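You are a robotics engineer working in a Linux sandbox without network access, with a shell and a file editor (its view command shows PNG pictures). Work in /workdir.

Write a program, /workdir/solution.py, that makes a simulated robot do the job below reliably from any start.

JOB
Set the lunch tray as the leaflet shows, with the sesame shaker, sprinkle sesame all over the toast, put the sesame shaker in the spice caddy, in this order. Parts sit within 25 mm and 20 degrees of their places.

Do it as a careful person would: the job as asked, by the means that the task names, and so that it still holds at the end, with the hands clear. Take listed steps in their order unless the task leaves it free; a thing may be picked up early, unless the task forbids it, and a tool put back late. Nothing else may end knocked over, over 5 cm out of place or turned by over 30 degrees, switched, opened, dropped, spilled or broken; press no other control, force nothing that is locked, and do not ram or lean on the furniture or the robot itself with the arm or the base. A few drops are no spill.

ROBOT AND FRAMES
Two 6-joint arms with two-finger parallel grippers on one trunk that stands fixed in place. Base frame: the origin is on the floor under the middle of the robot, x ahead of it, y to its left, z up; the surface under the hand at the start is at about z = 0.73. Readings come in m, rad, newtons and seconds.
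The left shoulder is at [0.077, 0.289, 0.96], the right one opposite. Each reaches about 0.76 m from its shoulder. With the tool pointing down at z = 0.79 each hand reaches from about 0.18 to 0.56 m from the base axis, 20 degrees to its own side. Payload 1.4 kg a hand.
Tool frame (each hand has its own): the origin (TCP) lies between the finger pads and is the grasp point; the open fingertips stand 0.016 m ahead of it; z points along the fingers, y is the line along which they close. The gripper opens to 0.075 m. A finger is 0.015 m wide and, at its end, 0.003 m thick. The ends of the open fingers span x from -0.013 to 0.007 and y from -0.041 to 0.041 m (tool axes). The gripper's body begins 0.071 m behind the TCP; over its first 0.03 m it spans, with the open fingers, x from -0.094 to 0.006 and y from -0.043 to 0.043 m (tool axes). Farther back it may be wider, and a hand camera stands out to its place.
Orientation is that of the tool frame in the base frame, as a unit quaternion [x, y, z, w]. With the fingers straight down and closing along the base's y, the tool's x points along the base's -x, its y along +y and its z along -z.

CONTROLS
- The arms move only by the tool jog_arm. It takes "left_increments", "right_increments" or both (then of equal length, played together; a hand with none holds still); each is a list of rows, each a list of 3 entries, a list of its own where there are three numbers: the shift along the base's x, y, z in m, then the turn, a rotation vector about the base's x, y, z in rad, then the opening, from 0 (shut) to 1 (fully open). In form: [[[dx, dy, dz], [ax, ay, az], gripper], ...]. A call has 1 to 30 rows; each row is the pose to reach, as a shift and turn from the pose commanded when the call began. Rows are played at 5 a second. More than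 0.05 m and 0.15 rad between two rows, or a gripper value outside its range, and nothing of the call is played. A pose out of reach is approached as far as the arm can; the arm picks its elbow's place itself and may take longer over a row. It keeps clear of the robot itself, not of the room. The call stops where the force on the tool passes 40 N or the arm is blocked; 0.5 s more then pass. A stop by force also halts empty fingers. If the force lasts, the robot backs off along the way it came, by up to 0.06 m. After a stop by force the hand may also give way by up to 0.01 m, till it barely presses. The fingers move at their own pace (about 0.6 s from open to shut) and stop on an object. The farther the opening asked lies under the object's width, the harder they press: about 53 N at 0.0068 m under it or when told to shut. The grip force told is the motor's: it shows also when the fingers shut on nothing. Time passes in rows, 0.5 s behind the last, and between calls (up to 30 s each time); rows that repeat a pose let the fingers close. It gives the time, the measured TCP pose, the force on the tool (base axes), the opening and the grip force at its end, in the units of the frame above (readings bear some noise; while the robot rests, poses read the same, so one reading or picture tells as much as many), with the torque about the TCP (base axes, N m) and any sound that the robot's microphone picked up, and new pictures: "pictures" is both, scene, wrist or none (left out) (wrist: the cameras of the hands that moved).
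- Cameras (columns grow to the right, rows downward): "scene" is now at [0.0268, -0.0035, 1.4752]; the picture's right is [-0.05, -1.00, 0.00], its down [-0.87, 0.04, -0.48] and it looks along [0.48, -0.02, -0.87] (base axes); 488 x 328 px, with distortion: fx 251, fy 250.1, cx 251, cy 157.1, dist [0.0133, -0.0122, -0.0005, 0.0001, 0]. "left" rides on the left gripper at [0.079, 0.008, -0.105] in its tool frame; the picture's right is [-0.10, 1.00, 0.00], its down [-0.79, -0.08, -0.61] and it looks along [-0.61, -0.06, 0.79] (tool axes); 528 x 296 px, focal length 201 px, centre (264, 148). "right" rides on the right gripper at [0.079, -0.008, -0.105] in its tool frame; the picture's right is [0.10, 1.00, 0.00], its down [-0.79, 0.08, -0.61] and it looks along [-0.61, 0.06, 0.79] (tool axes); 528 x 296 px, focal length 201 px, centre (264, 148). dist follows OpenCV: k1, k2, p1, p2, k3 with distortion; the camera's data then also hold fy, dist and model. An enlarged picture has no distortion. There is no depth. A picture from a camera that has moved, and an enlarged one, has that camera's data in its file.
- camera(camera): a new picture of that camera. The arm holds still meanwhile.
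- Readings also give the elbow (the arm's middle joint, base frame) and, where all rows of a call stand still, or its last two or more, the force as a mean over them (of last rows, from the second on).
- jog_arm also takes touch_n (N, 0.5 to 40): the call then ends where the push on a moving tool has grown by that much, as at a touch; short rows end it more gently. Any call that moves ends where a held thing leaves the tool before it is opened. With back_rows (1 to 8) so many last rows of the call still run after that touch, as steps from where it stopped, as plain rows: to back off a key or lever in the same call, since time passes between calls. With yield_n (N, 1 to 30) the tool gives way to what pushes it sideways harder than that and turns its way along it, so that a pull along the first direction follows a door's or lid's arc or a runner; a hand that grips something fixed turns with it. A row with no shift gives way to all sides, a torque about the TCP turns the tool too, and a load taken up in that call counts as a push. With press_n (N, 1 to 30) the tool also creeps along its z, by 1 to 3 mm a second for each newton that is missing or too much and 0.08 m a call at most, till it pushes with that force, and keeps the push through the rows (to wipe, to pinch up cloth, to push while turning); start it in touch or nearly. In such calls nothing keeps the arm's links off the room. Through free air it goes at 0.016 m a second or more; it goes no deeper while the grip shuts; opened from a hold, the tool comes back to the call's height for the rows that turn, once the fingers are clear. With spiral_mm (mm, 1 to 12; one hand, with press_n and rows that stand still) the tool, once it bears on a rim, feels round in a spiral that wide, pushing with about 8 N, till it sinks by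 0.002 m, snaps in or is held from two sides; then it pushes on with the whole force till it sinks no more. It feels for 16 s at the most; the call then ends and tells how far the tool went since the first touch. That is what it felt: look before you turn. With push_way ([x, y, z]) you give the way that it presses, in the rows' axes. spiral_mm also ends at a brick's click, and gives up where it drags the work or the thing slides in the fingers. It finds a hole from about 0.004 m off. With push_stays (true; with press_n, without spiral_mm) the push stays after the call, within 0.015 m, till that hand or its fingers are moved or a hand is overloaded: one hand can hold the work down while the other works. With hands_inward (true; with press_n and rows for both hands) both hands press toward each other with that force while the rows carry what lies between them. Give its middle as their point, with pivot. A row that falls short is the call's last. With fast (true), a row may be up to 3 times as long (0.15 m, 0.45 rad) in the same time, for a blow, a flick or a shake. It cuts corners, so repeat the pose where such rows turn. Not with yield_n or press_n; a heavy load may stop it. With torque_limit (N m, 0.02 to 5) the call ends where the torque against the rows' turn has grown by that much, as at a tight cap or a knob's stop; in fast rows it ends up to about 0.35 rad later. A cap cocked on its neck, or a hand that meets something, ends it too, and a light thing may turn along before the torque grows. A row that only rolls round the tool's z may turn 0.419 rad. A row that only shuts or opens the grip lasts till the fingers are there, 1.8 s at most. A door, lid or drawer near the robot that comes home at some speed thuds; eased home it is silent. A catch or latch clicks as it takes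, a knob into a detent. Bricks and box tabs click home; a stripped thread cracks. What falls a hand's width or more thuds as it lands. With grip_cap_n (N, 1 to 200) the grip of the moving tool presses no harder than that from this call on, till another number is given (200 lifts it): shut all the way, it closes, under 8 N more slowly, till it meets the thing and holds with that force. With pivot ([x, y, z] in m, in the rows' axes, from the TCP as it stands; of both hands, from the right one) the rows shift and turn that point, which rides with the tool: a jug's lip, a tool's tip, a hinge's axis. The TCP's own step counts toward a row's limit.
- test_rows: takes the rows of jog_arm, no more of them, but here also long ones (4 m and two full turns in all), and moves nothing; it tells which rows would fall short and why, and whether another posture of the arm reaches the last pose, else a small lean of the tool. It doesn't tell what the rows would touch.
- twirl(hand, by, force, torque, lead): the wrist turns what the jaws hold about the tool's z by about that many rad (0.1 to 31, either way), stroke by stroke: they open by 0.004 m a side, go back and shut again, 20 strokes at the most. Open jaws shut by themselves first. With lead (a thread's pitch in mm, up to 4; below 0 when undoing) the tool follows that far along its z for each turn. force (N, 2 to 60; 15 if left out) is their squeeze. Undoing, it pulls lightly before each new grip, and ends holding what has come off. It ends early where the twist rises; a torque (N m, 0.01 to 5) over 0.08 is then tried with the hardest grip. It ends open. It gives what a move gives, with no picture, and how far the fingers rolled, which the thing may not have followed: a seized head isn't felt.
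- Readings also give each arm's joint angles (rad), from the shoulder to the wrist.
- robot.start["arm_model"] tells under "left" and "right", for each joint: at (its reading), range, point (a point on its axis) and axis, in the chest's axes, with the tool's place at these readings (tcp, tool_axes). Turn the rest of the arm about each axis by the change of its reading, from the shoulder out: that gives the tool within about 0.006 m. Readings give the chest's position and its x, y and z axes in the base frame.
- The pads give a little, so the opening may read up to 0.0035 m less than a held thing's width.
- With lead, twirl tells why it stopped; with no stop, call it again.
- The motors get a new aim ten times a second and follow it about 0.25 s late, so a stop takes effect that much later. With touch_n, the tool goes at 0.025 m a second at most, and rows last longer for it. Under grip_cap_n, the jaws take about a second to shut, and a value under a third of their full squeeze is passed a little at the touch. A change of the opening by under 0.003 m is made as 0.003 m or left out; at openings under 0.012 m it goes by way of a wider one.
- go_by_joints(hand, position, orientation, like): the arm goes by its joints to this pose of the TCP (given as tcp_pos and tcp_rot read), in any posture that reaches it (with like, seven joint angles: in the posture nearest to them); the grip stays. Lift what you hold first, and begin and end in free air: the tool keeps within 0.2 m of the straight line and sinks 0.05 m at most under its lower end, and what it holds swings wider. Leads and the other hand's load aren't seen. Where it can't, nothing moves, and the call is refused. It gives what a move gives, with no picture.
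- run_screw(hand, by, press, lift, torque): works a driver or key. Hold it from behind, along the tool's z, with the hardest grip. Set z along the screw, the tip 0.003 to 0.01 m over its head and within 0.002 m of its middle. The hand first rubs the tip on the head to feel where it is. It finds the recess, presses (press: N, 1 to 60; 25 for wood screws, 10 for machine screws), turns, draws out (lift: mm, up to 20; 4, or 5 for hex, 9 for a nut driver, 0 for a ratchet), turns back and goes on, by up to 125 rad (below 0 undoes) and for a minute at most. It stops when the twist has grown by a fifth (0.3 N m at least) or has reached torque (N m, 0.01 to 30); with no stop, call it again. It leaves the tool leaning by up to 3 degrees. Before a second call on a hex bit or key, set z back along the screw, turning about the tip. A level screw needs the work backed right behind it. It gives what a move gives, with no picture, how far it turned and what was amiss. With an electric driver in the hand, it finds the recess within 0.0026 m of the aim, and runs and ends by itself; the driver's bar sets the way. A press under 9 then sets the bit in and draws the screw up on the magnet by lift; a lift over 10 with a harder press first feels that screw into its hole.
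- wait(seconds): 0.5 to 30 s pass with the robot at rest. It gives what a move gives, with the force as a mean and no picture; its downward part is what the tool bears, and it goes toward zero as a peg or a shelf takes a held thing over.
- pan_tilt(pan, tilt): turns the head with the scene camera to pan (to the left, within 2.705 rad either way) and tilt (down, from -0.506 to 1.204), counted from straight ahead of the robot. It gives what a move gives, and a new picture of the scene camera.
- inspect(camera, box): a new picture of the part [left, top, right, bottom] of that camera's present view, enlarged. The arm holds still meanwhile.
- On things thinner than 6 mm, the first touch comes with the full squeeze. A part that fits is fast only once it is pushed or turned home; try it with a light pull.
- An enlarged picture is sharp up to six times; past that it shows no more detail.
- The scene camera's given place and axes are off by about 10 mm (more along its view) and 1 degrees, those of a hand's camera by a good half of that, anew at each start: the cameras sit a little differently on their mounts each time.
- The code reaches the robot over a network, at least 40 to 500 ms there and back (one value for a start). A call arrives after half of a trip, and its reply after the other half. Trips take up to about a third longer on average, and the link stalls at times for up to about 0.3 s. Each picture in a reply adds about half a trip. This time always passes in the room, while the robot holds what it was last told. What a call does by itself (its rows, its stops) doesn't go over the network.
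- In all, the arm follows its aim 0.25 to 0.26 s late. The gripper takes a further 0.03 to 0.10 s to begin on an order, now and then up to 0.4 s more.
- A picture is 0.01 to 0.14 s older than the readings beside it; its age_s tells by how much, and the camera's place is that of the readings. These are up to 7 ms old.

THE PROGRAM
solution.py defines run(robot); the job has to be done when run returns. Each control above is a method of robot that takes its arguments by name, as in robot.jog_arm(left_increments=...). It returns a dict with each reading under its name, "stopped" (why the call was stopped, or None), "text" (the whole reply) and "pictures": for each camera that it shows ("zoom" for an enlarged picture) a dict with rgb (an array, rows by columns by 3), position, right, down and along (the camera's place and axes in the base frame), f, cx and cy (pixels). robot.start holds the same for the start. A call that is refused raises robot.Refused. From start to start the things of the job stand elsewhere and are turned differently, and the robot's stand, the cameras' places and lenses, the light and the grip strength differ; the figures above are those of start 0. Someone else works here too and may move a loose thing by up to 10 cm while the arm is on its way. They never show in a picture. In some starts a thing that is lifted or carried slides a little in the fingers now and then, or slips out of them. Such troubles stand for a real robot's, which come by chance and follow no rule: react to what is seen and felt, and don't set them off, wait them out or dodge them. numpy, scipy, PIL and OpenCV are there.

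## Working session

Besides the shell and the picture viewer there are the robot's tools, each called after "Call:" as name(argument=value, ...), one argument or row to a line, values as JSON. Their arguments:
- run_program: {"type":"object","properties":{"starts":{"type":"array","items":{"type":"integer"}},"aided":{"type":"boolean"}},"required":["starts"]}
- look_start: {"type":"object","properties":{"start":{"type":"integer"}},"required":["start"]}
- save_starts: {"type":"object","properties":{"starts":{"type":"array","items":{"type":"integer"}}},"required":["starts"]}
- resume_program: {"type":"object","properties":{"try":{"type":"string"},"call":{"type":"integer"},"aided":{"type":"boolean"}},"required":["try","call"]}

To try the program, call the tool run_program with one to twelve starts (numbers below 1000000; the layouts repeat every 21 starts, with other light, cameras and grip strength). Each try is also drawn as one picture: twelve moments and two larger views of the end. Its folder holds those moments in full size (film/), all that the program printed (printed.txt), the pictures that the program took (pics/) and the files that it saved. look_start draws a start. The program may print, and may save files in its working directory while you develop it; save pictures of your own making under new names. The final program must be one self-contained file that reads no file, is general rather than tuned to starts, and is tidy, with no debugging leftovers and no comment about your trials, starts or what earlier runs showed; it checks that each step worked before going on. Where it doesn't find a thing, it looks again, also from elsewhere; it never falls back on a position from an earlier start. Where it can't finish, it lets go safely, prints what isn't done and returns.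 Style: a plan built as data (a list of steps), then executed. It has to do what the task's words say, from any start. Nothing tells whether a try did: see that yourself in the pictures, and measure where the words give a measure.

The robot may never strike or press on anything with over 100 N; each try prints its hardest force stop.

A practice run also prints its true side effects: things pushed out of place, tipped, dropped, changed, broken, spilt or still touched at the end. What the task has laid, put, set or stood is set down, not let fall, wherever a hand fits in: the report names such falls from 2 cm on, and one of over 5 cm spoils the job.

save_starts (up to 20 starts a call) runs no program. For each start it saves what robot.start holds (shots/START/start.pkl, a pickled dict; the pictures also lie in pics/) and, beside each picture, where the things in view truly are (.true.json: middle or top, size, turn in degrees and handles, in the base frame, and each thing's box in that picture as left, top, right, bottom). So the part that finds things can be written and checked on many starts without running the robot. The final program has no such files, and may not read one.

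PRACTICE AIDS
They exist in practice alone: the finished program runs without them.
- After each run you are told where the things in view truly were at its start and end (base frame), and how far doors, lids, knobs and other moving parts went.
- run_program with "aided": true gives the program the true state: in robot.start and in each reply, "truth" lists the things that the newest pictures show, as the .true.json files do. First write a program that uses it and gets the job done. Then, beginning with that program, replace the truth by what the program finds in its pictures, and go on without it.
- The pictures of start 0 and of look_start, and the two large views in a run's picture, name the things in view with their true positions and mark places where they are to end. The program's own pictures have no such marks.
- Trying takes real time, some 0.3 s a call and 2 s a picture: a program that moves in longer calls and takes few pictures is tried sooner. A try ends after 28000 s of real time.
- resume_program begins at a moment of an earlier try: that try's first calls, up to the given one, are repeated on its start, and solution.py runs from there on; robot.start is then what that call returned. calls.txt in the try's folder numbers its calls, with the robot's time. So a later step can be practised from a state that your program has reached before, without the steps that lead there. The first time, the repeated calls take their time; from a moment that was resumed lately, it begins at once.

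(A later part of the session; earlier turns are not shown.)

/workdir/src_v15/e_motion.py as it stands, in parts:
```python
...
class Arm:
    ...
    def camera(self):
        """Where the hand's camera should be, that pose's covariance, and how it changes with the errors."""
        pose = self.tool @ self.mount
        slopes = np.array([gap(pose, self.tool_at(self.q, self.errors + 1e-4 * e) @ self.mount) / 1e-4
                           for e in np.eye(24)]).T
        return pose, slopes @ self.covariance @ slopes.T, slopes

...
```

```bash
cd /workdir; cat src/g_world.py; sed -n 86,160p src/h_job.py; ls runs | tail -20; cat tools/sum.sh; cat dev/log.py
```

```text
# ---------------------------------------------------------------- knowing where things are

HEAD = (-0.08, 1.0)
SEARCH_ORDER = ("tray", "leaflet", "plate", "toast", "bowl", "milk", "jelly", "mandarin", "salad", "spoon", "straw",
                "shaker", "caddy")
TRAY_FACING = np.radians(-125)  # the leaflet's top is the tray's far side, or its right side if it lies crosswise
IN_HAND = (12, 8, 5, 3, 2, 2)  # how far the edges of a held thing are sought, in pixels
STANDS = {"spoon": ("rest", 0.012), "straw": ("holder", 0.005)}
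LOOKOUTS = ((0.40, 0.35), (0.40, 0.05), (0.52, 0.30))
ROBOT_POINTS = grid(np.linspace(-0.1, 0.16, 6), np.linspace(-0.44, 0.44, 30), [0.03, 0.128])


class World:
    """The poses of the things, kept up to date from the scene camera and the hands' cameras."""

    def __init__(self, robot):
        self.robot = robot
        self.arms = [Arm(robot, hand) for hand in SIDE]
        self.poses = {"robot": frame([0, 0, TABLE])}
        self.missing, self.taken, self.doubted = set(SEARCH_ORDER), set(), {}
        self.eye = self.gains = self.boxes = self.lens = self.plain = None
        self.top, self.doses, self.sprinkled = 0.0, 0, False

    def held(self):
        return [arm.held for arm in self.arms if arm.held]

    def shaped(self):
        """The things whose outlines can be fitted."""
        unfit = ["leaflet", "toast"] + [name for name in riders("milk", self.poses) if name not in self.held()]
        return {name: pose for name, pose in self.poses.items() if name in SHAPES and name not in unfit}

    def forget(self, name):
        self.missing |= {name, *riders(name, self.poses)} & set(SEARCH_ORDER)
        self.poses = without(self.poses, name)

    def put(self, name, pose):
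        """Records a thing's pose, and that of what rides on it or holds it."""
        for rider in riders(name, self.poses):
            self.poses[rider] = pose @ inverse(self.poses[name]) @ self.poses[rider]
        if name in STANDS and name not in self.taken:
            self.poses[STANDS[name][0]] = pose
        self.poses[name] = pose

    def scene_view(self):
        """The table in one sharp picture, with the robot blocked out."""
        if self.boxes is None:
            whole = self.lens = View(self.robot.pan_tilt(pan=HEAD[0], tilt=HEAD[1])["pictures"]["scene"])
            width, height = (whole.size * 0.35).astype(int)
            top = int(np.clip(whole.project([0.93, 0, TABLE])[1], 0, whole.size[1] - 2 * height))
            self.boxes = [[int(u), v, int(u + width), int(v + height)] for v in (top, int(top + height - 4))
                          for u in np.linspace(0, whole.size[0] - width, 3)]
        picture = stitch([self.robot.inspect(camera="scene", box=box)["pictures"]["zoom"] for box in self.boxes])
        if self.gains is None:
            self.gains = white_balance(picture)
        view = View(picture, self.gains, self.eye)
        view.blocked = cv2.dilate((picture["rgb"].max(2) == 0).astype(np.float32), np.ones((5, 5)))
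        view.block(apply(self.poses["robot"], ROBOT_POINTS), 10)
        cube = grid([-0.05, 0.05], [-0.05, 0.05], [-0.05, 0.05])
        for arm in self.arms:
            tool, joints, _ = arm.links(arm.q)
            stations = np.vstack([joints[1:5], tool[:3, 3]])
            for a, b in zip(stations, stations[1:]):
                view.block(np.vstack([a + cube, b + cube]))
        return view

    def find(self, view, name):
        """A thing's upright pose in a view, sought where it was and then on the whole table; None if it isn't there."""
        if name == "straw" and "straw" in self.taken and "milk" in self.poses and sticks_out(view, self.poses["milk"]):
            return shifted(self.poses["milk"], SEAT * UP)
        stand, lift = STANDS.get(name, (None, 0.0))
        regions = [self.square(name, 0.14), (TABLE_LOW, TABLE_HIGH)]
        if name == "toast":
            regions = [self.square("plate", 0.025)]
        elif name == "straw" and name in self.taken:
            regions = [self.square(stand, 0.02)]
        elif name in self.taken and name in self.lost():
            regions = []
        yaws = np.arange(-2.2, -0.9, 0.025) if name == "leaflet" else None
        for low, high in filter(None, regions):
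            score, pose = detect(view, name, low, high, TABLE + lift, yaws)
            if score > SHAPES[name].needs:
                if stand and name in self.taken and np.linalg.norm((pose - self.poses[stand])[:2, 3]) > 0.03:
                    lift = 0.0
                if name not in ("tray", "caddy", "leaflet"):
                    pose[2, 3] = floor_under(pose[:3, 3], self.poses) + lift
                if name == "tray":
                    pose[:3, :3] = about(2, TRAY_FACING + wrap(yaw_of(pose) - TRAY_FACING, np.pi))
                return pose
        return None

    def square(self, name, half):
        """Two corners of a square round a thing's last known place, if it has one."""
        return (self.poses[name][:2, 3] - half, self.poses[name][:2, 3] + half) if name in self.poses else None

    def scan(self, view, names, camera=None):
        """Finds the named things in a view, each where no other has been found, and fits them to their outlines."""
        blocked, covers, found = view.blocked, {}, []
        for name in SEARCH_ORDER:
            view.blocked = np.max([blocked, *[cover for other, cover in covers.items()
                                              if name != "straw" and (name, other) != ("shaker", "leaflet")]], 0)
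            pose = self.find(view, name) if name in names else None
            if pose is not None:
                self.put(name, pose)
                found.append(name)
            known = pose is not None if name in names else name in self.poses
            if known and name not in ("tray", "plate", "shaker"):
                body = "plate" if name == "toast" else name
                covers[name] = view.mask(apply(self.poses[body], SHAPES[body].points))
        view.blocked = blocked
        spreads = {name: looseness(0.008, 0, 0, 0.1 * bool(SHAPES[name].period))
                   for name in found if name in self.shaped()}
        if spreads:
            poses, _, _ = fit(view, self.shaped(), spreads, camera)
            for name in spreads:
                self.put(name, poses[name])
        gone = {name for name in names if name not in self.poses or self.in_sight(view, name)}
        self.missing = (self.missing | gone) - set(found)

    def in_sight(self, view, name):
        """Whether most of a thing would be in a view if it were still where it was."""
        return sample(view.blocked, view.project(apply(self.poses[name], SHAPES[name].points)), 1.0).mean() < 0.25

    def true_eye(self, view):
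        """The scene camera's pose from which the things have their true sizes, starting with the tray."""
        def tray_score(pose):
            view.pose = pose
            return detect(view, "tray", TABLE_LOW, TABLE_HIGH, TABLE)[0]

        view.pose = max(shifted(view.given, np.outer(np.linspace(-0.045, 0.045, 7), UP)), key=tray_score)
        for _ in range(2):
            self.scan(view, SEARCH_ORDER, (view.given, looseness(0.001, 0.015, 0.02, 0.001)))
            self.poses = {"robot": self.poses["robot"]}
        return view.pose

    def survey(self):
        """Parks the empty hands and finds everything anew."""
        for arm in self.arms:
            if not arm.held:
                self.park(arm)
        gc.collect()  # the optimisers leave cycles that hold on to large pictures
        view = self.scene_view()
        if self.eye is None:
            self.eye = self.lens.pose = self.true_eye(view)
        self.top = table_top(view, self.top)
        self.scan(view, [name for name in SEARCH_ORDER if name not in self.held()])
        for arm in self.arms:
            if not arm.calibrated:
                self.require("tray")
                self.calibrate(arm)
        for name in self.lost():
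            self.locate(name, view)

    def lookouts(self):
        """Views of the table from elsewhere, by the cameras of the empty hands."""
        for (x, y), arm in product(LOOKOUTS, self.arms[::-1]):
            if arm.calibrated and not arm.held:
                self.go(arm, arm.joints(frame([x, y * SIDE[arm.hand], 0.96], about(1, -0.5) @ DOWN))[0])
                self.look(arm)
                view = self.hand_view(arm)
                self.park(arm)
                yield view

    def require(self, name):
        """Makes sure that a thing has been found, with the hands' cameras if the scene camera doesn't show it."""
        for view in self.lookouts() if name in self.missing - set(self.lost()) else []:
            self.scan(view, [name])
            if name not in self.missing:
                break
        if name in self.missing or name not in self.poses:
            raise Trouble(f"the {name} isn't found")

    def lost(self):
        """The missing things that may have toppled."""
        return [name for name in FALLS if name in self.missing and not {name, fallen(name)} & set(self.held())]

    def locate(self, name, scene):
        """Finds a lost thing however it lies: roughly in one view, then well with two more from a hand's camera."""
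        self.forget(name)
        self.forget(fallen(name))
        middle = FALLS[name].length / 2 * UP
        for view in concatenated([scene], self.lookouts()):
            score, pose = max([best_pose([view], name, point, self.poses, self.top)
                               for point in likely_points(view, name, self.poses, self.top)], key=itemgetter(0))
            if score > 0.08:
                point = apply(pose, middle)
                score, pose = best_pose(self.close_views(point, [view]), name, point, self.poses, self.top)
                if score > 0.15:
                    break
        else:
            return
        if tilt_of(pose) < 0.25:
            foot = apply(pose, middle) - middle
            floor = floor_under(foot, self.poses)
            self.put(name, frame(np.r_[foot[:2], foot[2] if foot[2] > floor + 0.008 else floor], upright(pose)[:3, :3]))
            self.missing.discard(name)
        else:
            self.poses[fallen(name)] = pose @ inverse(FALLS[name].lying)

    def close_views(self, point, views):
        """The views of a point and two more, from other sides, by the nearer hand's camera."""
        arm = min(self.arms, key=lambda arm: bool(arm.held) + np.linalg.norm(point - shoulder(arm.hand)))
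        for _ in range(2):
            self.go(arm, vantage(arm, point, views, self.poses))
            self.look(arm)
            views = [*views, self.hand_view(arm, arm.box_round(point, 240))]
        self.park(arm)
        return views

    def seed_counts(self):
        """How many seeds lie round each of the toast's spots."""
        toast, cell = self.poses["toast"], 0.0006
        middle = self.lens.project(toast[:3, 3] + TOAST_TOP * UP)
        box = np.r_[middle - [51, 34], middle + [51, 34]].astype(int).tolist()
        view = View(self.robot.inspect(camera="scene", box=box)["pictures"]["zoom"], self.gains, self.eye)
        corner = toast[:2, 3] - 0.1
        seeds = specks(view.plan_view(view.rgb, toast[2, 3] + TOAST_TOP, corner, (334, 334), cell)) * cell + corner
        counts = np.sum(np.linalg.norm(seeds[:, None] - apply(toast, TOAST_SPOTS)[:, :2], axis=2) < 0.016, 0)
        if self.plain is None:
            self.plain = counts
        return counts - self.plain

    def go(self, arm, joints):
        arm.follow(joint_line(*route(arm, joints, self.poses, arm.width)))

    def park(self, arm):
        side = SIDE[arm.hand]
        joints = joints_for(arm.hand, frame([0.10, 0.62 * side, 0.94], about(2, 1.45 * side) @ DOWN))[0]
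        if abs(joints - arm.q).max() > 0.15:
            self.go(arm, joints)

    def hand_view(self, arm, box=None):
        view = arm.view(box)
        view.block(apply(self.poses["robot"], ROBOT_POINTS), 4)
        return view

    def look(self, arm, target=None):
        """Fits the hand's camera and the things that it sees to each other; tells how well each was seen."""
        view = self.hand_view(arm)
        expected, spread, _ = arm.camera()
        if arm.held:
            self.put(arm.held, arm.tool @ inverse(arm.grip))
        poses = self.shaped()
        spreads = {name: looseness(0.005 if name in (target, "caddy") else 0.002, 0.0005, 0.003,
                                   0.03 * bool(SHAPES[name].period))
                   for name in poses if name != arm.held and name not in self.missing}
        spreads["tray"] = looseness(0.001, 0.0005, 0.002, 0.005)
        unsure = np.sqrt(np.trace(spread[3:, 3:]))
        if unsure > 0.02:
            align(view, {name: poses[name] for name in spreads}, min(2.5 * unsure, 0.16))
        poses, seen, information = fit(view, poses, spreads, (expected, spread))
        if target in seen and seen[target][1] > 10 and seen[target][0] < (0.15 if arm.held else 0.3):
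            self.doubt(target)
        arm.learn(view.pose, information)
        for name in spreads:
            if seen[name][0] > 0.5:
                self.put(name, poses[name])
        if arm.held:
            seen[arm.held] = self.feel(arm, view)
        return seen

    def doubt(self, name):
        """Breaks a step off because a thing isn't seen, unless it has been found there again since the last time."""
        place = self.poses[name][:3, 3]
        if np.linalg.norm(place - self.doubted.get(name, 0.0)) > 0.008:
            self.doubted[name] = place
            raise Trouble(f"the {name} isn't where it was")

    def feel(self, arm, view):
        """Fits the held thing's pose in the hand. A shaker whose collar isn't where it was is sought farther off."""
        name, pose = arm.held, arm.tool @ inverse(arm.grip)
        spread = looseness(0.003, 0.002, HOLDS[name].sag, 0.05 * bool(SHAPES[name].period or HOLDS[name].flare),
                           lever=arm.tool[:3, 3] - pose[:3, 3])
        poses, seen, _ = fit(view, {name: pose}, {name: spread}, reaches=IN_HAND)
        if name == "shaker" and seen[name][0] < 0.3:
            poses, seen, _ = fit(view, {name: slid(view, name, pose, arm.tool)}, {name: spread}, reaches=IN_HAND)
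        if seen[name][0] > 0.4:
            arm.grip = inverse(poses[name]) @ arm.tool
        self.put(name, arm.tool @ inverse(arm.grip))
        return seen[name]

    def calibrate(self, arm):
        """Finds the place of a hand's camera from the fingertips, and the arm's errors from three views of the tray."""
        side, middle = SIDE[arm.hand], self.poses["tray"][:3, 3]
        spot = np.array([np.clip(middle[0] - 0.08, 0.27, 0.38), middle[1] + 0.04 * side, 0.89])
        arm.opening, mount = OPENING, None
        for roll, tilt in ((0.0, 0.0), (-0.9, -0.25), (0.6, -0.3)):
            goal = arm.joints(frame(spot, about(2, side * roll) @ about(1, tilt) @ DOWN))[0]
            arm.follow(joint_line(*route(arm, goal, self.poses, OPENING)))
            if mount is None:
                reply = self.robot.inspect(camera=arm.hand, box=[158, 60, 370, 179])
                arm.gains = white_balance(reply["pictures"]["zoom"])
                mount = fit_mount(View(reply["pictures"]["zoom"], arm.gains), chain(arm.hand, arm.q)[0], arm.width)
                arm.mount = arm.mount if mount is None else mount
            self.look(arm)
        arm.calibrated = True
        self.poses["robot"] = arm.model(arm.q, arm.errors)[0] @ frame([0, 0, TABLE])
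        self.park(arm)
        world.put(arm.held, arm.tool @ inverse(arm.grip))
    return bool(way)


def set_down(world, arm, goal, anchor=None):
    """Lowers the held thing from over its goal, looking on the way, and lets it go."""
    name = arm.held
    world.look(arm, anchor)
    height = world.poses[name][2, 3] - goal()[2, 3]
    for stop in (height, 0.02) if height > 0.04 else (height,):
        hover(world, arm, lambda: shifted(goal(), max(stop, 0.012) * UP), anchor)
    tool = release_pose(name, goal(), arm.grip)
    arm.reach(shifted(tool, 0.004 * UP), 0.008)
    arm.follow(joint_line(arm.q, arm.joints(shifted(tool, -0.0015 * UP))[0]), 0.004)
    let_go(world, arm, name, goal())


def let_go(world, arm, name, pose):
    arm.held = None
    arm.fingers(max(arm.width + 0.011, release_width(name)))
    world.put(name, pose)
    arm.follow(joint_line(arm.q, arm.joints(standoff(name, pose, arm.tool))[0]), 0.012)


def hold_aside(world, arm):
    """Brings the held thing over a free spot on the arm's own side; returns its pose there, or None if it can't."""
    spots = free_spots(arm.held, world.poses, world.top)
    spots = spots[np.argsort(np.linalg.norm(spots[:, :2] - [0.3, 0.45 * SIDE[arm.hand]], axis=1))]
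    for spot, turned in product(spread_out(spots, 40), (0.0, -0.6, 0.6)):
        pose = frame(spot, about(2, yaw_of(arm.tool @ inverse(arm.grip)) + turned))
        spin = carry(world, arm, pose, tries=4)
        if spin is not None:
            return pose @ spin
    return None


def set_aside(world, arm):
    """Sets the held thing down on a free spot; by touch if it hangs loosely or there is no way to such a spot."""
    pose = hold_aside(world, arm)
    if pose is not None and arm.feels(arm.held):
        set_down(world, arm, lambda: pose)
    else:
        lower_by_touch(world, arm)


def lower_by_touch(world, arm):
    """Lowers the held thing as it hangs till it bears on something, and lets it go; a loose one may topple."""
    name, others, loose = arm.held, without(world.poses, arm.held), not arm.feels(arm.held)
    depth = 0.05 * loose - thing_rise(name, (arm.tool @ inverse(arm.grip))[None], others, 0.0)[0]
    q = arm.joints(shifted(arm.tool, -np.outer(np.linspace(0, max(depth, 0), 25), UP)))[0]
    arm.play([arm.q, *q[np.logical_and.accumulate(hand_clearance(arm, q, arm.width, others) > 0.002)]], touch_n=10)
    pose = arm.tool @ inverse(arm.grip)
    let_go(world, arm, name, pose)
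    if loose or tilt_of(pose) > ASKEW:
        world.forget(name)


def fetch(world, name, goal, further=None):
    """The arm that holds a thing with a grip that suits its goal."""
    for _ in range(6):
        for arm in world.arms:
            if arm.held == name:
                return arm
        world.require(name)
        choice = choose_grip(world.arms, name, world.poses[name], goal(), world.poses, further)
        if choice is None:
            make_way(world, name, goal(), further)
        else:
            take(world, name, choice)
    raise Trouble(f"no grip for the {name}")


def make_way(world, name, goal, further):
    """Moves a thing to where a grip suits its goal, or else moves what leaves no room for the hand."""
    relay = choose_relay(world.arms, name, goal, world.poses, world.top, further) if name != "straw" else None
074_start178
074_start179
074_start180
074_start182
074_start183
074_start186
075_start167
075_start188
075_start189
075_start191
075_start193
075_start194
075_start195
075_start196
075_start202
075_start205
075_start206
075_start208
076_start194
077_start195
#!/bin/bash
# summary of runs: tools/sum.sh 040
for d in /workdir/runs/$1_start*; do echo "== ${d##*/}"; grep -E "TROUBLE|RELAY|MOVED|SLID|FIRM|FINAL|END|scan missing \{|  ! |ENTER" $d/log.txt | cut -c1-170 | awk '{k=$2 $3 $4 $5 $6 $7; if (c[k]++<2) print}' | head -${2:-14}; grep seeds $d/log.txt | tail -1 | cut -c1-90; echo "doses $(grep -c dose $d/log.txt) $(grep dose $d/log.txt | tail -1 | cut -c1-80)"; done

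# ---- dev logging (not part of the final program)
import pickle,sys,traceback,time
NAMES={'tray':'lunch tray','plate':'toast plate','bowl':'goulash bowl','salad':'sprout salad dish','milk':'small milk pack','mandarin':'mandarin','jelly':'grape jelly cup','spoon':'school spoon','straw':'drinking straw','shaker':'sesame shaker','caddy':'caddy','toast':'honey toast','fallen shaker':'sesame shaker','fallen straw':'drinking straw','fallen milk':'small milk pack','fallen jelly':'grape jelly cup'}
np.set_printoptions(precision=1,suppress=True,linewidth=200)
LOG=open('log.txt','w'); STATE={'n':0,'truth':{},'pic':0,'clock':0}
def log(*a): print('[%d]'%STATE['n'],*a,file=LOG,flush=True)
def _tr(r):
    for t in r.get('truth',None) or []:
        old=STATE['truth'].get(t['name']); STATE['truth'][t['name']]=t
        if old and t['name']!='honey toast' and NAMES.get(STATE.get('last'))!=t['name']:
            a,b=(np.array(x.get('centre',x.get('top'))) for x in (old,t))
            if np.linalg.norm(a-b)>0.005: log('  MOVED',t['name'],a*1000,'->',b*1000,'tilt',t.get('tilt'),'yaw',old.get('yaw'),t.get('yaw'))
T0=time.time(); WATCH=3000
class Watchdog(BaseException): pass
class Spy:
    def __init__(s,robot):
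        s.r=robot; s.start=robot.start; s.Refused=robot.Refused; _tr(robot.start)
        if not all(h in s.start.get('pictures',{}) for h in SIDE):
            rs={h:robot.camera(camera=h) for h in SIDE}; s.start={**s.start,**rs['left'],'pictures':{h:rs[h]['pictures'][h] for h in SIDE}}
    def __getattr__(s,k):
        f=getattr(s.r,k)
        def g(**kw):
            if time.time()-T0>WATCH: log('WATCHDOG'); raise Watchdog()
            r=f(**kw); STATE['n']+=1; STATE['reply']=r; _tr(r)
            for h in SIDE:
                if h+'_force' in r: STATE[h]=np.array(r[h+'_force'])
            extra=[l for l in r.get('text','').split('\n') if not l.startswith(('left_','right_','clock','chest','head','left joints','right joints'))]
            if k not in('inspect','camera','pan_tilt','test_rows') and (extra or r.get('stopped')): log('  !',k,r.get('stopped'),' | '.join(extra)[:300])
            return r
        return g
def truth_of(n):
    t=STATE['truth'].get(NAMES.get(n))
    return '' if not t else 'TRUE %s z0 %s tilt %s yaw %s'%(t.get('centre',t.get('top')),t.get('foot_top_z',[0])[0],t.get('tilt'),t.get('yaw'))
def overlay(view,poses,tag):
    im=np.clip(view.rgb,0,255).astype(np.uint8); im[view.blocked>0]=im[view.blocked>0]//4*3
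    for name,col,pts,nrm in visible_edges(view,poses,list(poses)):
        for u in view.project(pts): cv2.circle(im,tuple(np.round(u*16).astype(int)),12,(0,255,255),-1,cv2.LINE_AA,4)
    cv2.putText(im,'%d %s'%(STATE['n'],tag),(4,28),0,0.45,(255,0,255),1,cv2.LINE_AA)
    cv2.imwrite('v%03d.jpg'%STATE['n'],im[...,::-1],[1,88])
def wrap_after(owner,name,after,before=None):
    f=getattr(owner,name) if not isinstance(owner,dict) else owner[name]
    def g(*a,**k):
        if before: before(*a,**k)
        out=f(*a,**k)
        if after: after(out,*a,**k)
        return out
    if isinstance(owner,dict): owner[name]=g
    else: setattr(owner,name,g)
G=globals()
def _ti(self,*a): Exception.__init__(self,*a); log('TROUBLE',str(self))
Trouble.__init__=_ti
def _hv(out,w,arm,box=None): STATE['view']=out; STATE['before']=arm.tool; STATE['fits']=[]
wrap_after(World,'hand_view',_hv)
def _fit(out,*a,**k): STATE.setdefault('fits',[]).append(out)
wrap_after(G,'fit',_fit)
_look0=World.look
def _look(w,arm,target=None):
    try: return _look0(w,arm,target)
    finally:
        d=gap(STATE['before'],arm.tool)*1000; n=arm.held or target; s=''; seen={}
        for f in STATE['fits']: seen.update(f[1])
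        if n in w.poses: s='%s pos %s tilt %.1f %s'%(n,w.poses[n][:3,3]*1000,np.degrees(tilt_of(w.poses[n])),truth_of(n))
        log('look',arm.hand[0],target,'d',d.round().astype(int),' '.join('%s %.2f/%d'%(k[:3],*v) for k,v in seen.items() if v[1]),'|',s)
        overlay(STATE['view'],w.shaped(),str(n))
World.look=_look
def _se(out,w,arm):
    m=STATE['fits'][-1][0]['milk']; st=arm.tool@inverse(arm.grip); v=STATE['view']
    cv2.imwrite('e%03d.png'%STATE['n'],cv2.getRectSubPix(np.clip(v.rgb,0,255).astype(np.uint8),(140,140),tuple(v.project(apply(m,[0,0,MILK_TOP]))))[...,::-1])
    t=STATE['truth'].get(NAMES['straw'])
    log('end',out[0]*1000,'read z %.1f seen z %.1f'%((st-w.poses['milk'])[2,3]*1000-72,(st-m)[2,3]*1000-72),'F',STATE[arm.hand],t and 'true z %.0f tilt %s'%(t['foot_top_z'][0]*1000-806,t['tilt']))
wrap_after(G,'straw_end',_se)
wrap_after(G,'enter_hole',lambda out,*a: log('ENTER',out))
wrap_after(G,'sticks_out',lambda out,*a: log('sticks_out',out))
def _scan(out,w,view,names,camera=None):
    pickle.dump(dict(jpg=cv2.imencode('.jpg',np.clip(view.rgb,0,255).astype(np.uint8),[1,97])[1],blocked=np.packbits(view.blocked>0),pose=view.pose,f=view.f,centre=view.centre,poses=dict(w.poses),truth=dict(STATE['truth']),missing=set(w.missing)),open('s%03d.pkl'%STATE['n'],'wb'))
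    log('scan missing',w.missing or '',' '.join('%s%.2f'%(k[:3],v) for k,v in STATE.pop('sc',{}).items())); overlay(view,{k:v for k,v in w.poses.items() if k in SHAPES},'scan')
wrap_after(World,'scan',_scan)
def _det(out,view,name,*a,**k): STATE.setdefault('sc',{})[name]=out[0]
wrap_after(G,'detect',_det)
def _reach(out,arm,tool,*a,**k):
    e=gap(arm.tool,tool)*1000
    if np.linalg.norm(e[:3])>2.5 or abs(STATE[arm.hand]).max()>7: log('  reach err',e,'F',STATE[arm.hand])
wrap_after(Arm,'reach',_reach)
def _fing(out,arm,opening,force=200):
  if not 0.005<opening<0.011 or arm.squeeze>0.3: log('  fingers %.3f'%opening,'width %.4f'%arm.width,'grip',STATE['reply'][arm.hand+'_grip_force'],'F',STATE[arm.hand])
wrap_after(Arm,'fingers',_fing)
def _mount(out,view,tool,width): log('mount',None if out is None else gap(inverse(tool)@view.given,out)*1000)
wrap_after(G,'fit_mount',_mount)
def _take(w,name,c): STATE['last']=None; log('TAKE',name,c.arm.hand,'tilt %.0f'%(180-np.degrees(tilt_of(c.grip))),'at',c.grip[:3,3]*1000,'cock',rotvec(c.cock[:3,:3]).round(2).tolist(),'cost %.1f'%c.cost,'cpu %.0f'%time.process_time())
wrap_after(G,'grasp',None,_take)
def _hov(w,arm,*a,**k): STATE['last']=arm.held
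wrap_after(G,'hover',None,_hov)
wrap_after(G,'choose_relay',lambda out,*a,**k: log('RELAY',None if out is None else out[:3,3]*1000))
wrap_after(G,'carry_route',lambda out,*a,**k: STATE.__setitem__('way',out))
wrap_after(G,'travel',lambda out,w,arm,g: out and log('  travel heights',(STATE['way'][2]-TABLE)*1000,'cost %.2f'%STATE['way'][0]))
def _specks(out,plan):
    im=np.clip(plan,0,255).astype(np.uint8); raw=im.copy()
    for u in out: im[u[1],u[0]]=(0,255,255)
    cv2.imwrite('t%03d.png'%STATE['n'],np.hstack([raw,im])[...,::-1]); STATE['specks']=out
wrap_after(G,'specks',_specks)
def _bare(out,w):
    t=w.poses['toast']; s=STATE['specks']*0.0006+t[:2,3]-0.1; s=s[np.linalg.norm(s-w.poses['plate'][:2,3],axis=1)<0.083]
    on=(abs((s-t[:2,3])@t[:2,:2])<[0.058,0.052]).all(1); old=STATE.get('seeds'); STATE['seeds']=s; txt=''
    log('seeds',out,'n',len(s),'on',on.sum(),txt)
wrap_after(World,'seed_counts',_bare)
def _cl(out,*a): STATE['cl']=out
wrap_after(G,'cleared',_cl)
def _dose(out,w,arm,way,aims,tips):
    log('  dose spots','['+';'.join('%.0f,%.0f'%tuple(a[:2]*1000) for a in aims)+']','tips',np.degrees(tips),'way',np.degrees(way),'mouth',((apply(STATE['cl'][1:],[MOUTH])[:,0,2]-w.poses['toast'][2,3]-0.02)*1000).round())
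wrap_after(G,'dose',_dose)
def _bp(out,views,name,point,poses,top):
    pose=out[1]; log('best_pose',len(views),'%.2f'%out[0],apply(pose,FALLS[name].length/2*UP)*1000,'tilt %.0f head %.0f'%(np.degrees(tilt_of(pose)),np.degrees(np.arctan2(pose[1,2],pose[0,2]))),truth_of(name))
    if len(views)>1:
        ims=[]
        for v in views:
            u=v.project(point); k=v.f/np.linalg.norm(point-v.pose[:3,3])*0.17; im=np.clip(v.rgb,0,255).astype(np.uint8)
            im=cv2.resize(cv2.getRectSubPix(im,(int(k),int(k)),tuple(u)),(260,260))
            for _,_,pts in FALLS[name].looks: cv2.polylines(im,[cv2.convexHull(np.int32((v.project(apply(pose,pts))-u)*260/int(k)+130))],True,(0,255,255),1)
            ims.append(im)
        cv2.imwrite('f%03d.jpg'%STATE['n'],np.hstack(ims)[...,::-1])
        pickle.dump(dict(views=[dict(jpg=cv2.imencode('.jpg',np.clip(v.rgb,0,255).astype(np.uint8),[1,97])[1],blocked=np.packbits(v.blocked>0),pose=v.pose,f=v.f,centre=v.centre) for v in views],name=name,point=point,poses=dict(poses),top=top,truth=dict(STATE['truth'])),open('f%03d.pkl'%STATE['n'],'wb'))
wrap_after(G,'best_pose',_bp)
def _slid(out,view,name,pose,tool):
    g=gap(pose,out)
    if np.linalg.norm(g)>0.004: log('  SLID',name,'dz %.0f swing %.0f'%(((out@inverse(pose)@tool)-tool)[2,3]*1000,np.degrees(g[3:]@tool[:3,1])))
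wrap_after(G,'slid',_slid)
wrap_after(G,'sits_firmly',lambda out,*a: out or log('  NOT FIRM'))
wrap_after(G,'lower_by_touch',None,lambda w,arm: log('BY TOUCH',arm.held,'width %.4f'%arm.width,arm.tool[:3,3]*1000))
wrap_after(G,'let_go',None,lambda w,arm,name,pose: log('  let go',name,arm.tool[:3,3]*1000,'F',STATE[arm.hand]))
wrap_after(G,'in_the_way',lambda out,*a: log('IN THE WAY',out))
_att0=attempt
def attempt(action,world,*a):
    def act(*b):
        try: action(*b)
        except Trouble: raise
        except Exception: log('TROUBLE CRASH',traceback.format_exc()[-700:]); raise
    return _att0(act,world,*a)
_run0=run
def run(robot):
    try: _run0(Spy(robot))
    except Watchdog: print('watchdog')
    except Exception: print(traceback.format_exc()[-600:])
    log('END cpu %.0f'%time.process_time(),'MB',__import__('resource').getrusage(0).ru_maxrss//1000)
    T=STATE['truth']
    if 'lunch tray' in T:
        t=T['lunch tray']; y=np.radians(t['yaw']); y=np.radians(-125)+wrap(y+np.radians(125),np.pi); tr=frame(t['centre'],about(2,y))
        log('FINAL',' '.join('%s%s'%(s.thing[:3],((apply(inverse(tr),T[NAMES[s.thing]]['centre'])-s.place)[:2]*1000).round().astype(int)) for s in LEAFLET if s.anchor=='tray' and NAMES[s.thing] in T))
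```

```bash
cd /workdir; grep -h "TAKE straw" runs/0[5-7]*/log.txt | awk '{print $4,$6}' | sort | uniq -c | sort -k3 -n; echo; grep -l "close on the straw" runs/0[4-7]*/log.txt runs/0[4-7]*/printed.txt 2>/dev/null; ls runs/075_start194 runs/076_start194 | head -40; sed -n 170,200p runs/075_start194/calls.txt | cut -c1-260
```

```text
      2 right 0
     25 right 12
     27 right 24
     24 right 33
      4 right 41

runs/048_start11/log.txt
runs/048_start3/log.txt
runs/050_start144/log.txt
runs/053_start18/log.txt
runs/053_start9/log.txt
runs/048_start11/printed.txt
runs/048_start3/printed.txt
runs/050_start144/printed.txt
runs/053_start18/printed.txt
runs/053_start9/printed.txt
runs/075_start194/printed.txt
runs/075_start195/printed.txt
runs/075_start194:
calls.txt
film
film.png
pics
printed.txt
solution.py

runs/076_start194:
calls.txt
film
film.png
log.txt
printed.txt
solution.py
170 371.1 s jog_arm
171 371.5 s inspect
172 372.1 s inspect
173 372.6 s inspect
174 373.2 s inspect
175 373.8 s inspect
176 374.3 s inspect
177 380.9 s jog_arm
178 385.6 s jog_arm
179 390.9 s jog_arm
180 391.3 s camera
181 393.2 s jog_arm
182 393.6 s camera
183 395.6 s jog_arm
184 397.4 s jog_arm
185 399.0 s jog_arm
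186 401.8 s jog_arm
187 403.4 s jog_arm
188 405.1 s jog_arm
189 406.7 s jog_arm
190 408.1 s jog_arm
191 409.8 s jog_arm
192 411.6 s jog_arm
193 413.1 s jog_arm
194 414.4 s jog_arm
195 415.7 s jog_arm
196 417.5 s jog_arm
197 418.9 s jog_arm
198 420.7 s jog_arm
199 421.9 s jog_arm
200 423.8 s jog_arm
```

```bash
cd /workdir; cat runs/075_start195/printed.txt | uniq -c | head -30; grep -n "grip_cap_n" runs/075_start195/calls.txt | cut -c1-60 | awk -F: '{print $1}' | tr '\n' ' ' | cut -c1-1500; cat dev/t_diag.py; cat runs/076_start194/printed.txt | head -60
```

```text
      1 Trouble: the fingers didn't close on the salad
      7 Trouble: no place to look from
      2 Trouble: the fingers didn't close on the straw
      1 Trouble: the straw isn't where it was
      1 Trouble: no grip for the fallen straw
      2 Trouble: the straw isn't where it was
      1 Slip: the straw slipped out of the fingers
      1 Trouble: the straw isn't found
      1 Slip: the mandarin slipped out of the fingers
      1 Trouble: no way to carry the jelly
      1 Trouble: no place to look from
      5 Trouble: no way to carry the jelly
      8 Trouble: no place to look from
      1 Trouble: no grip for the fallen straw
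      1 Trouble: the fallen straw isn't where it was
      6 Trouble: no grip for the fallen straw
      1 Not done: set_thing salad, tray
      1 Not done: stick_in straw, milk

PLAN = LEAFLET[:3]; TRIES=2; WATCH=330
_run1=run
def run(robot):
    if robot.start['clock']<50: return _run1(robot)
    def f(o):
        r=robot.jog_arm(right_increments=[[[0,0,0],[0,0,0],o/0.075]]*2,grip_cap_n=200); return r['right_width']*1000,r['right_grip_force']
    out=[]
    for o in 0.006+np.linspace(0.0006,-0.0004,40):
        a=f(o+0.0035); b=f(o); out.append('%.2f:%.1f/%.1f>%.1f/%.1f'%(o*1000,*a,*b))
        if (b[1]>=0.6 and b[0]<5.75) or (b[0]<5.1 and b[1]<0.2): break
    print(' '.join(out))
6.60:10.1/0.1>6.5/0.0 6.57:10.4/0.0>6.1/0.1 6.55:10.1/0.1>6.1/0.0 6.52:10.1/0.1>5.8/0.0 6.50:9.7/0.0>6.8/0.0 6.47:9.7/0.1>5.8/0.0 6.45:9.7/0.1>5.8/0.0 6.42:9.4/0.0>5.4/0.0 6.39:9.0/0.0>5.8/0.1 6.37:9.0/0.1>6.1/0.0 6.34:10.1/0.0>6.1/0.0 6.32:10.1/0.0>6.8/0.1 6.29:10.1/0.1>6.8/0.0 6.27:10.1/0.1>6.8/0.0 6.24:9.4/0.2>6.8/0.0 6.22:9.4/0.0>5.8/0.2 6.19:9.4/0.0>6.5/0.1 6.16:9.4/0.1>6.5/0.1 6.14:10.4/0.0>6.5/0.1 6.11:9.0/0.0>6.8/0.1 6.09:9.4/0.1>5.8/0.1 6.06:9.4/0.0>6.8/0.0 6.04:9.7/0.0>5.4/0.1 6.01:10.4/0.1>6.5/0.0 5.98:9.0/0.0>5.8/0.1 5.96:9.7/0.0>5.0/0.1
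```

```bash
cd /workdir; ls runs/075_start194/pics | sed -n 1,200p | grep -E "^(17[0-9]|18[0-9]|2[0-9][0-9])_" | grep png | tr '\n' ' '; echo; python3 - <<'E'
import re
L=[l.split() for l in open('/workdir/runs/075_start195/calls.txt')]
run=0
for i,l in enumerate(L):
    if l[-1]=='jog_arm': run+=1
    else:
        if run>14: print('long jog run ends at',l[0],run)
        run=0
E
cat tools/mos.py
```

```text
171_zoom.png 172_zoom.png 173_zoom.png 174_zoom.png 175_zoom.png 176_zoom.png 179_right.png 181_right.png 186_right.png 205_zoom.png 206_zoom.png 207_zoom.png 208_zoom.png 209_zoom.png 210_zoom.png 215_right.png 217_right.png 
long jog run ends at 296 69
long jog run ends at 390 83
long jog run ends at 674 75
import cv2,numpy as np,sys
def mosaic(ims,cols,path='/tmp/a.png',rgb=True,scale=1.0,labels=None):
    h=max(i.shape[0] for i in ims); w=max(i.shape[1] for i in ims)
    rows=(len(ims)+cols-1)//cols
    M=np.zeros((rows*h,cols*w,3),np.uint8)
    for k,i in enumerate(ims):
        if i.ndim==2: i=np.dstack([i]*3)
        i=np.ascontiguousarray(i[:,:,::-1] if rgb else i)
        if labels: cv2.putText(i,str(labels[k]),(4,16),0,0.55,(0,255,0),2)
        M[k//cols*h:k//cols*h+i.shape[0],k%cols*w:k%cols*w+i.shape[1]]=i
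    if scale!=1: M=cv2.resize(M,None,fx=scale,fy=scale,interpolation=cv2.INTER_AREA if scale<1 else cv2.INTER_CUBIC)
    cv2.imwrite(path,M)
if __name__=='__main__':
    cols=int(sys.argv[1]); sc=float(sys.argv[2])
    mosaic([cv2.imread(f) for f in sys.argv[3:]],cols,rgb=False,scale=sc,labels=[f.split('/')[-1][:-4] for f in sys.argv[3:]])
```

```bash
cd /workdir; ls runs/075_start195/pics | grep -E "^(2[0-9][0-9]|3[0-9][0-9])_right" | grep png | tr '\n' ' '; P=runs/075_start194/pics; Q=runs/075_start195/pics; python3 tools/mos.py 3 1.1 $P/179_right.png $P/181_right.png $P/186_right.png $(ls $Q/2[0-9][0-9]_right.png $Q/3[0-9][0-9]_right.png | tail -9)
```

```text
227_right.png 229_right.png 238_right.png 241_right.png 244_right.png 246_right.png 248_right.png 264_right.png 266_right.png 348_right.png 350_right.png 
```

View /tmp/a.png

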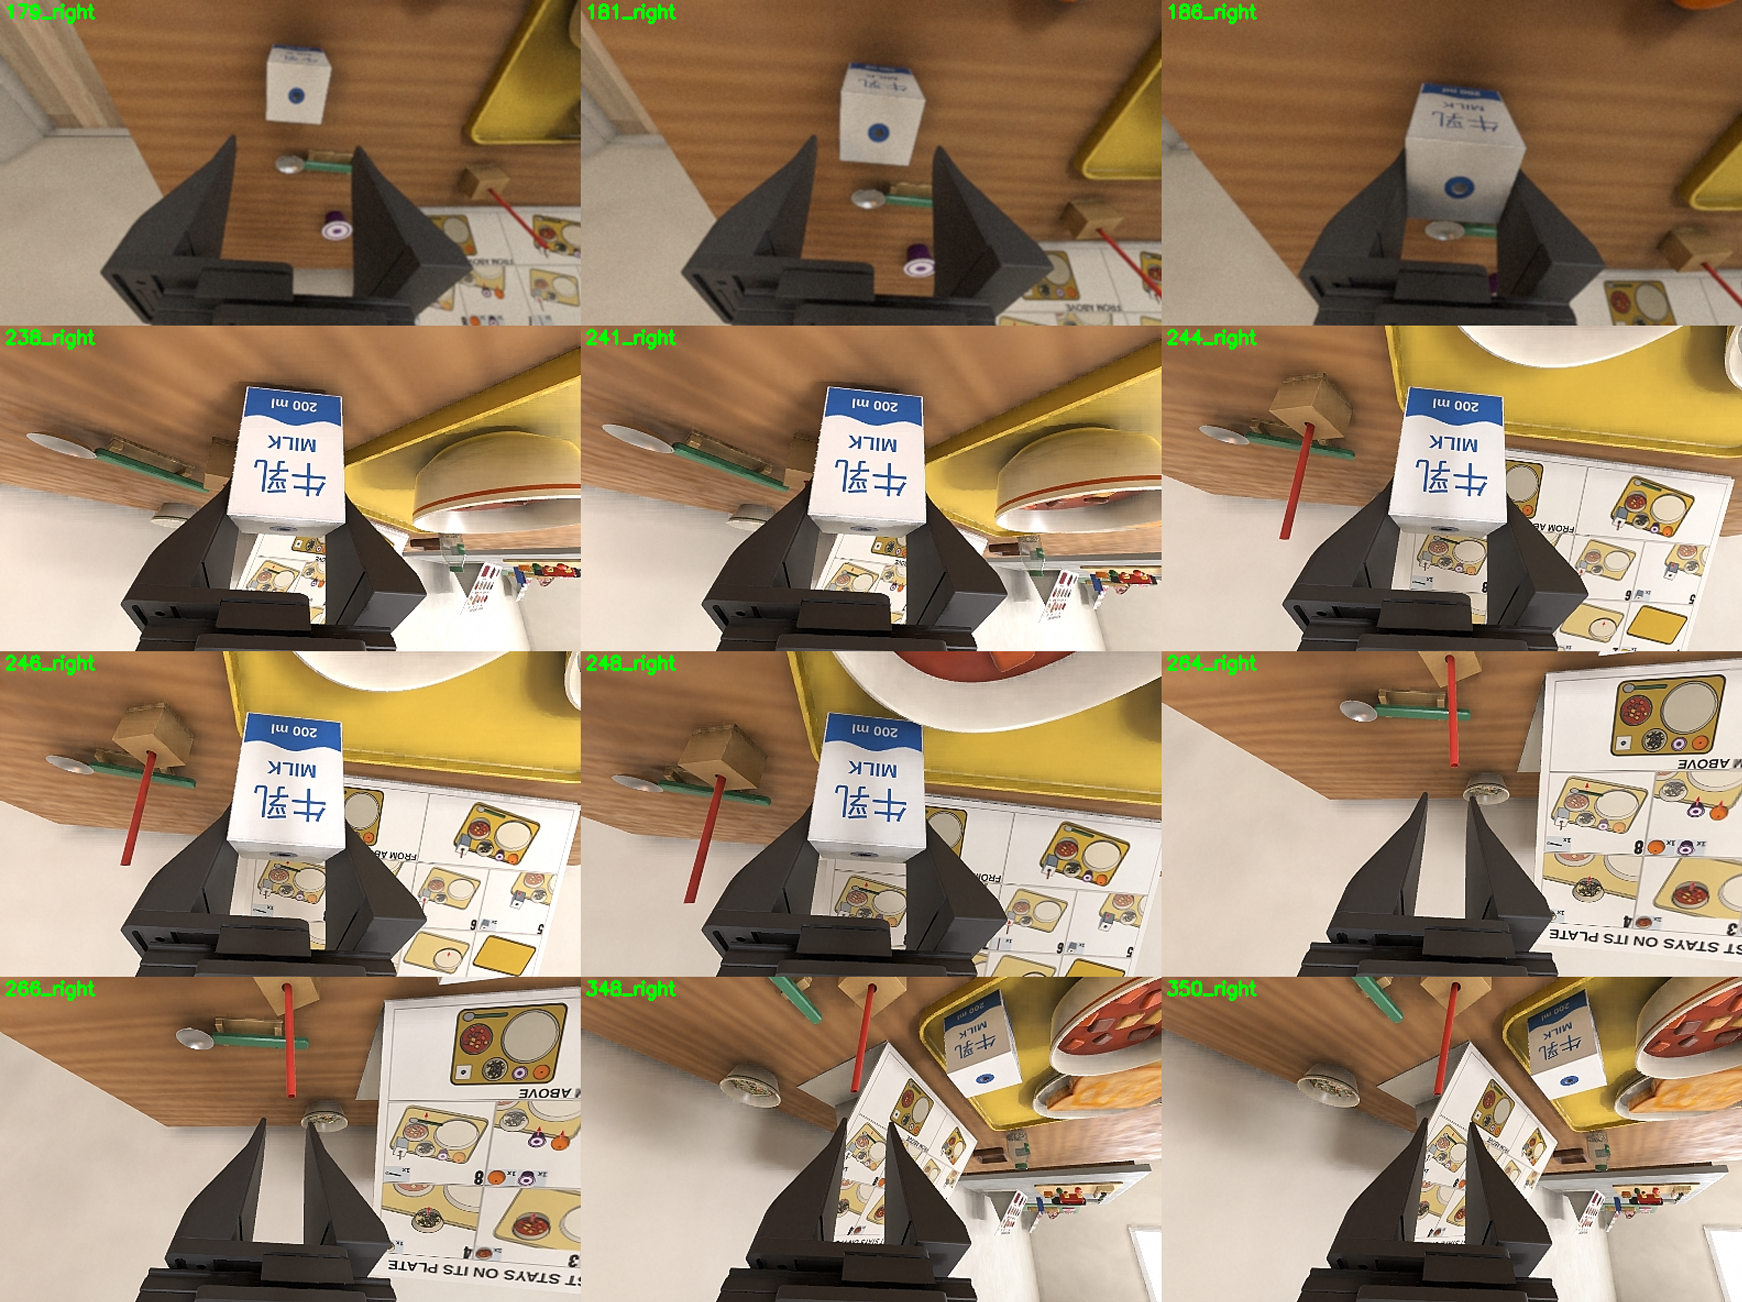

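```bash
cd /workdir; P=runs/075_start194; cat $P/pics/179_right.json | head -c 600; echo; wc -l $P/calls.txt; head -5 $P/calls.txt; ls $P/pics | grep png | tr '\n' ' ' | cut -c1-2600; echo; grep -n -E "camera" $P/calls.txt | awk '{print $1}' | cut -d: -f2 | tr '\n' ' ' | cut -c1-600
```

```text
{"position": [0.2641, -0.3693, 1.0054], "right": [-0.0377, 0.9993, -0.0016], "down": [0.8023, 0.0312, 0.5961], "along": [0.5958, 0.0212, -0.8029], "f": 201.1, "cx": 264.0, "cy": 148.0, "age_s": 0.052}
597 runs/075_start194/calls.txt
1 6.2 s jog_arm
2 11.5 s jog_arm
3 13.0 s pan_tilt
4 13.5 s inspect
5 14.1 s inspect
000_left.png 000_right.png 000_scene.png 005_scene.png 006_zoom.png 007_zoom.png 008_zoom.png 009_zoom.png 010_zoom.png 011_zoom.png 015_zoom.png 016_left.png 019_left.png 023_left.png 030_zoom.png 031_right.png 034_right.png 037_right.png 043_left.png 047_left.png 058_left.png 061_left.png 065_left.png 069_left.png 074_left.png 076_left.png 088_zoom.png 089_zoom.png 090_zoom.png 091_zoom.png 092_zoom.png 093_zoom.png 096_right.png 099_right.png 110_right.png 114_right.png 118_right.png 123_right.png 125_right.png 134_zoom.png 135_zoom.png 136_zoom.png 137_zoom.png 138_zoom.png 139_zoom.png 143_right.png 145_right.png 153_right.png 155_right.png 159_right.png 163_right.png 171_zoom.png 172_zoom.png 173_zoom.png 174_zoom.png 175_zoom.png 176_zoom.png 179_right.png 181_right.png 186_right.png 190_right.png 193_right.png 197_right.png 205_zoom.png 206_zoom.png 207_zoom.png 208_zoom.png 209_zoom.png 210_zoom.png 215_right.png 217_right.png 303_zoom.png 304_zoom.png 305_zoom.png 306_zoom.png 307_zoom.png 308_zoom.png 312_right.png 315_zoom.png 316_zoom.png 317_zoom.png 318_zoom.png 319_zoom.png 320_zoom.png 324_right.png 326_right.png 393_right.png 396_right.png 398_right.png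 399_zoom.png 401_zoom.png 404_zoom.png 411_zoom.png 412_zoom.png 413_zoom.png 414_zoom.png 415_zoom.png 416_zoom.png 419_right.png 421_right.png 429_right.png 432_right.png 435_right.png 445_zoom.png 446_zoom.png 447_zoom.png 448_zoom.png 449_zoom.png 450_zoom.png 452_right.png 454_right.png 457_zoom.png 458_zoom.png 459_zoom.png 460_zoom.png 461_zoom.png 462_zoom.png 465_right.png 468_right.png 475_right.png 478_right.png 480_right.png 489_zoom.png 490_zoom.png 491_zoom.png 492_zoom.png 493_zoom.png 494_zoom.png 497_left.png 501_left.png 515_zoom.png 516_zoom.png 517_zoom.png 518_zoom.png 519_zoom.png 520_zoom.png 523_right.png 525_right.png 532_right.png 535_right.png 538_right.png 540_right.png 547_zoom.png 548_zoom.png 549_zoom.png 550_zoom.png 551_zoom.png 552_zoom.png 554_left.png 556_left.png 564_left.png 567_zoom.png 568_left.png 571_left.png 585_left.png 588_zoom.png 589_left.png 592_left.png 606_left.png 609_zoom.png 610_left.png 613_left.png 620_left.png 625_zoom.png 626_zoom.png 627_zoom.png 628_zoom.png 629_zoom.png 630_zoom.png 631_zoom.png 634_left.png 636_left.png 640_left.png 648_zoom.png 649_zoom.png 650_zoom.png 651_zoom.png 652_zoom.png 653_zoom.png 

13 15 17 23 25 27 31 34 43 45 48 52 56 58 74 77 86 90 93 97 99 115 117 124 126 129 133 147 149 154 157 160 164 180 182 271 282 284 348 351 353 373 375 382 385 388 404 406 417 419 426 429 431 447 451 472 474 481 484 486 488 502 504 511 515 518 531 535 538 551 555 558 565 578 580 584 
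```

```bash
cd /workdir; cat > solution.py <<'E'
import numpy as np
def show(r,tag):
    print(tag,np.round(r['right_tcp_pos'],4),r['right_width'],r['right_grip_force'],np.round(r['right_force'],1),[(t['name'][:8],t.get('centre',t.get('top')),t.get('tilt')) for t in r.get('truth',[]) if 'straw' in t['name'] or 'holder' in t['name']])
def run(robot):
    r=robot.camera(camera='right'); show(r,'start'); print(r['right_tcp_rot'])
    box=[176,60,352,160]
    show(robot.inspect(camera='right',box=box),'z')
    p=robot.camera(camera='scene')['pictures']['scene']
    d=np.array(r['right_tcp_pos'])-p['position']; u=p['cx']+p['f']*(d@p['right'])/(d@p['along']); v=p['cy']+p['f']*(d@p['down'])/(d@p['along'])
    sb=[int(u-45),int(v-30),int(u+45),int(v+30)]
    robot.inspect(camera='scene',box=sb)
    for o in (0.018,0.0101,0.0066,0.0101,0.0062,0.0095,0.0058):
        robot.jog_arm(right_increments=[[[0,0,0],[0,0,0],o/0.075]]*2,grip_cap_n=200)
        show(robot.inspect(camera='right',box=box),'%.1f'%(o*1000))
E
```

```text
(no output)
```

Call:
resume_program(
  try="075_start194",
  call=186,
  aided=true,
)

```text
start 194: the program crashed; ended at 402 s after 1 calls; force stops 0; side effects: none; picture: runs/078_start194/film.png
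truly, at the start (base frame, m): lunch tray middle [0.289, 0.044, 0.738], turned -89.0 degrees; toast plate middle [0.257, 0.406, 0.74], turned -82.0 degrees; goulash bowl middle [0.229, -0.494, 0.758], turned 50.0 degrees; sprout salad dish middle [0.348, -0.239, 0.747], turned -93.0 degrees; small milk pack middle [0.34, -0.366, 0.766], turned -95.0 degrees; mandarin middle [0.237, -0.237, 0.75], turned 108.0 degrees; grape jelly cup middle [0.607, -0.288, 0.747], turned -149.0 degrees; school spoon middle [0.47, -0.318, 0.746], turned -97.0 degrees; drinking straw middle [0.5, -0.074, 0.797], turned -80.0 degrees; honey toast middle [0.257, 0.405, 0.743]; caddy top [0.448, 0.423, 0.735], turned -123.0 degrees; straw holder middle [0.499, -0.074, 0.747], turned -80.0 degrees; spoon rest middle [0.471, -0.311, 0.736], turned -97.0 degrees; spice caddy middle [0.448, 0.423, 0.741], turned -123.0 degrees; school lunch leaflet middle [0.674, 0.002, 0.863], turned -90.0 degrees
truly, at the end (base frame, m): lunch tray middle [0.289, 0.044, 0.738], turned -89.0 degrees; toast plate middle [0.256, 0.113, 0.744], turned -118.0 degrees; goulash bowl middle [0.265, -0.062, 0.762], turned 48.0 degrees; sprout salad dish middle [0.37, 0.021, 0.751], turned -90.0 degrees; small milk pack middle [0.38, -0.09, 0.77], turned -90.0 degrees; mandarin middle [0.237, -0.237, 0.75], turned 108.0 degrees; school spoon middle [0.47, -0.318, 0.746], turned -97.0 degrees; drinking straw middle [0.5, -0.074, 0.797], turned -80.0 degrees; sesame shaker middle [0.518, 0.268, 0.773], turned -99.0 degrees; honey toast middle [0.256, 0.113, 0.747]; caddy top [0.448, 0.423, 0.735], turned -123.0 degrees; straw holder middle [0.499, -0.074, 0.747], turned -80.0 degrees; school lunch leaflet middle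 [0.674, 0.002, 0.863], turned -90.0 degrees; spoon rest middle [0.471, -0.311, 0.736], turned -97.0 degrees
Traceback (most recent call last):
  File "solution.py", line 5, in run
    r=robot.camera(camera='right'); show(r,'start'); print(r['right_tcp_rot'])
                                    ~~~~^^^^^^^^^^^
  File "solution.py", line 3, in show
    print(tag,np.round(r['right_tcp_pos'],4),r['right_width'],r['right_grip_force'],np.round(r['right_force'],1),[(t['name'][:8],t.get('centre',t.get('top')),t.get('tilt')) for t in r.get('truth',[]) if 'straw' in t['name'] or 'holder' in t['name']])
                       ~^^^^^^^^^^^^^^^^^
KeyError: 'right_tcp_pos'
```

```bash
cd /workdir; cat > solution.py <<'E'
import numpy as np
def show(r,tag):
    print(tag,[(t['name'][:8],t.get('centre',t.get('top')),t.get('tilt')) for t in r.get('truth',[]) if 'straw' in t['name'] or 'holder' in t['name']])
def run(robot):
    s=robot.start; print(s['right_tcp_pos'],s['right_tcp_rot'],s['right_width'])
    r=robot.camera(camera='right'); show(r,'start')
    box=[176,60,352,160]
    show(robot.inspect(camera='right',box=box),'z')
    p=robot.camera(camera='scene')['pictures']['scene']
    d=np.array(s['right_tcp_pos'])-p['position']; u=p['cx']+p['f']*(d@p['right'])/(d@p['along']); v=p['cy']+p['f']*(d@p['down'])/(d@p['along'])
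    sb=[int(u-45),int(v-30),int(u+45),int(v+30)]
    robot.inspect(camera='scene',box=sb)
    for o in (0.018,0.0101,0.0066,0.0101,0.0062,0.0095,0.0058):
        r=robot.jog_arm(right_increments=[[[0,0,0],[0,0,0],o/0.075]]*2,grip_cap_n=200)
        print(r['right_width'],r['right_grip_force'],r['right_force'],[l for l in r['text'].split('\n') if not l.startswith(('left_','right_','clock','chest','head'))])
        show(robot.inspect(camera='right',box=box),'%.1f'%(o*1000))
E
```

```text
(no output)
```

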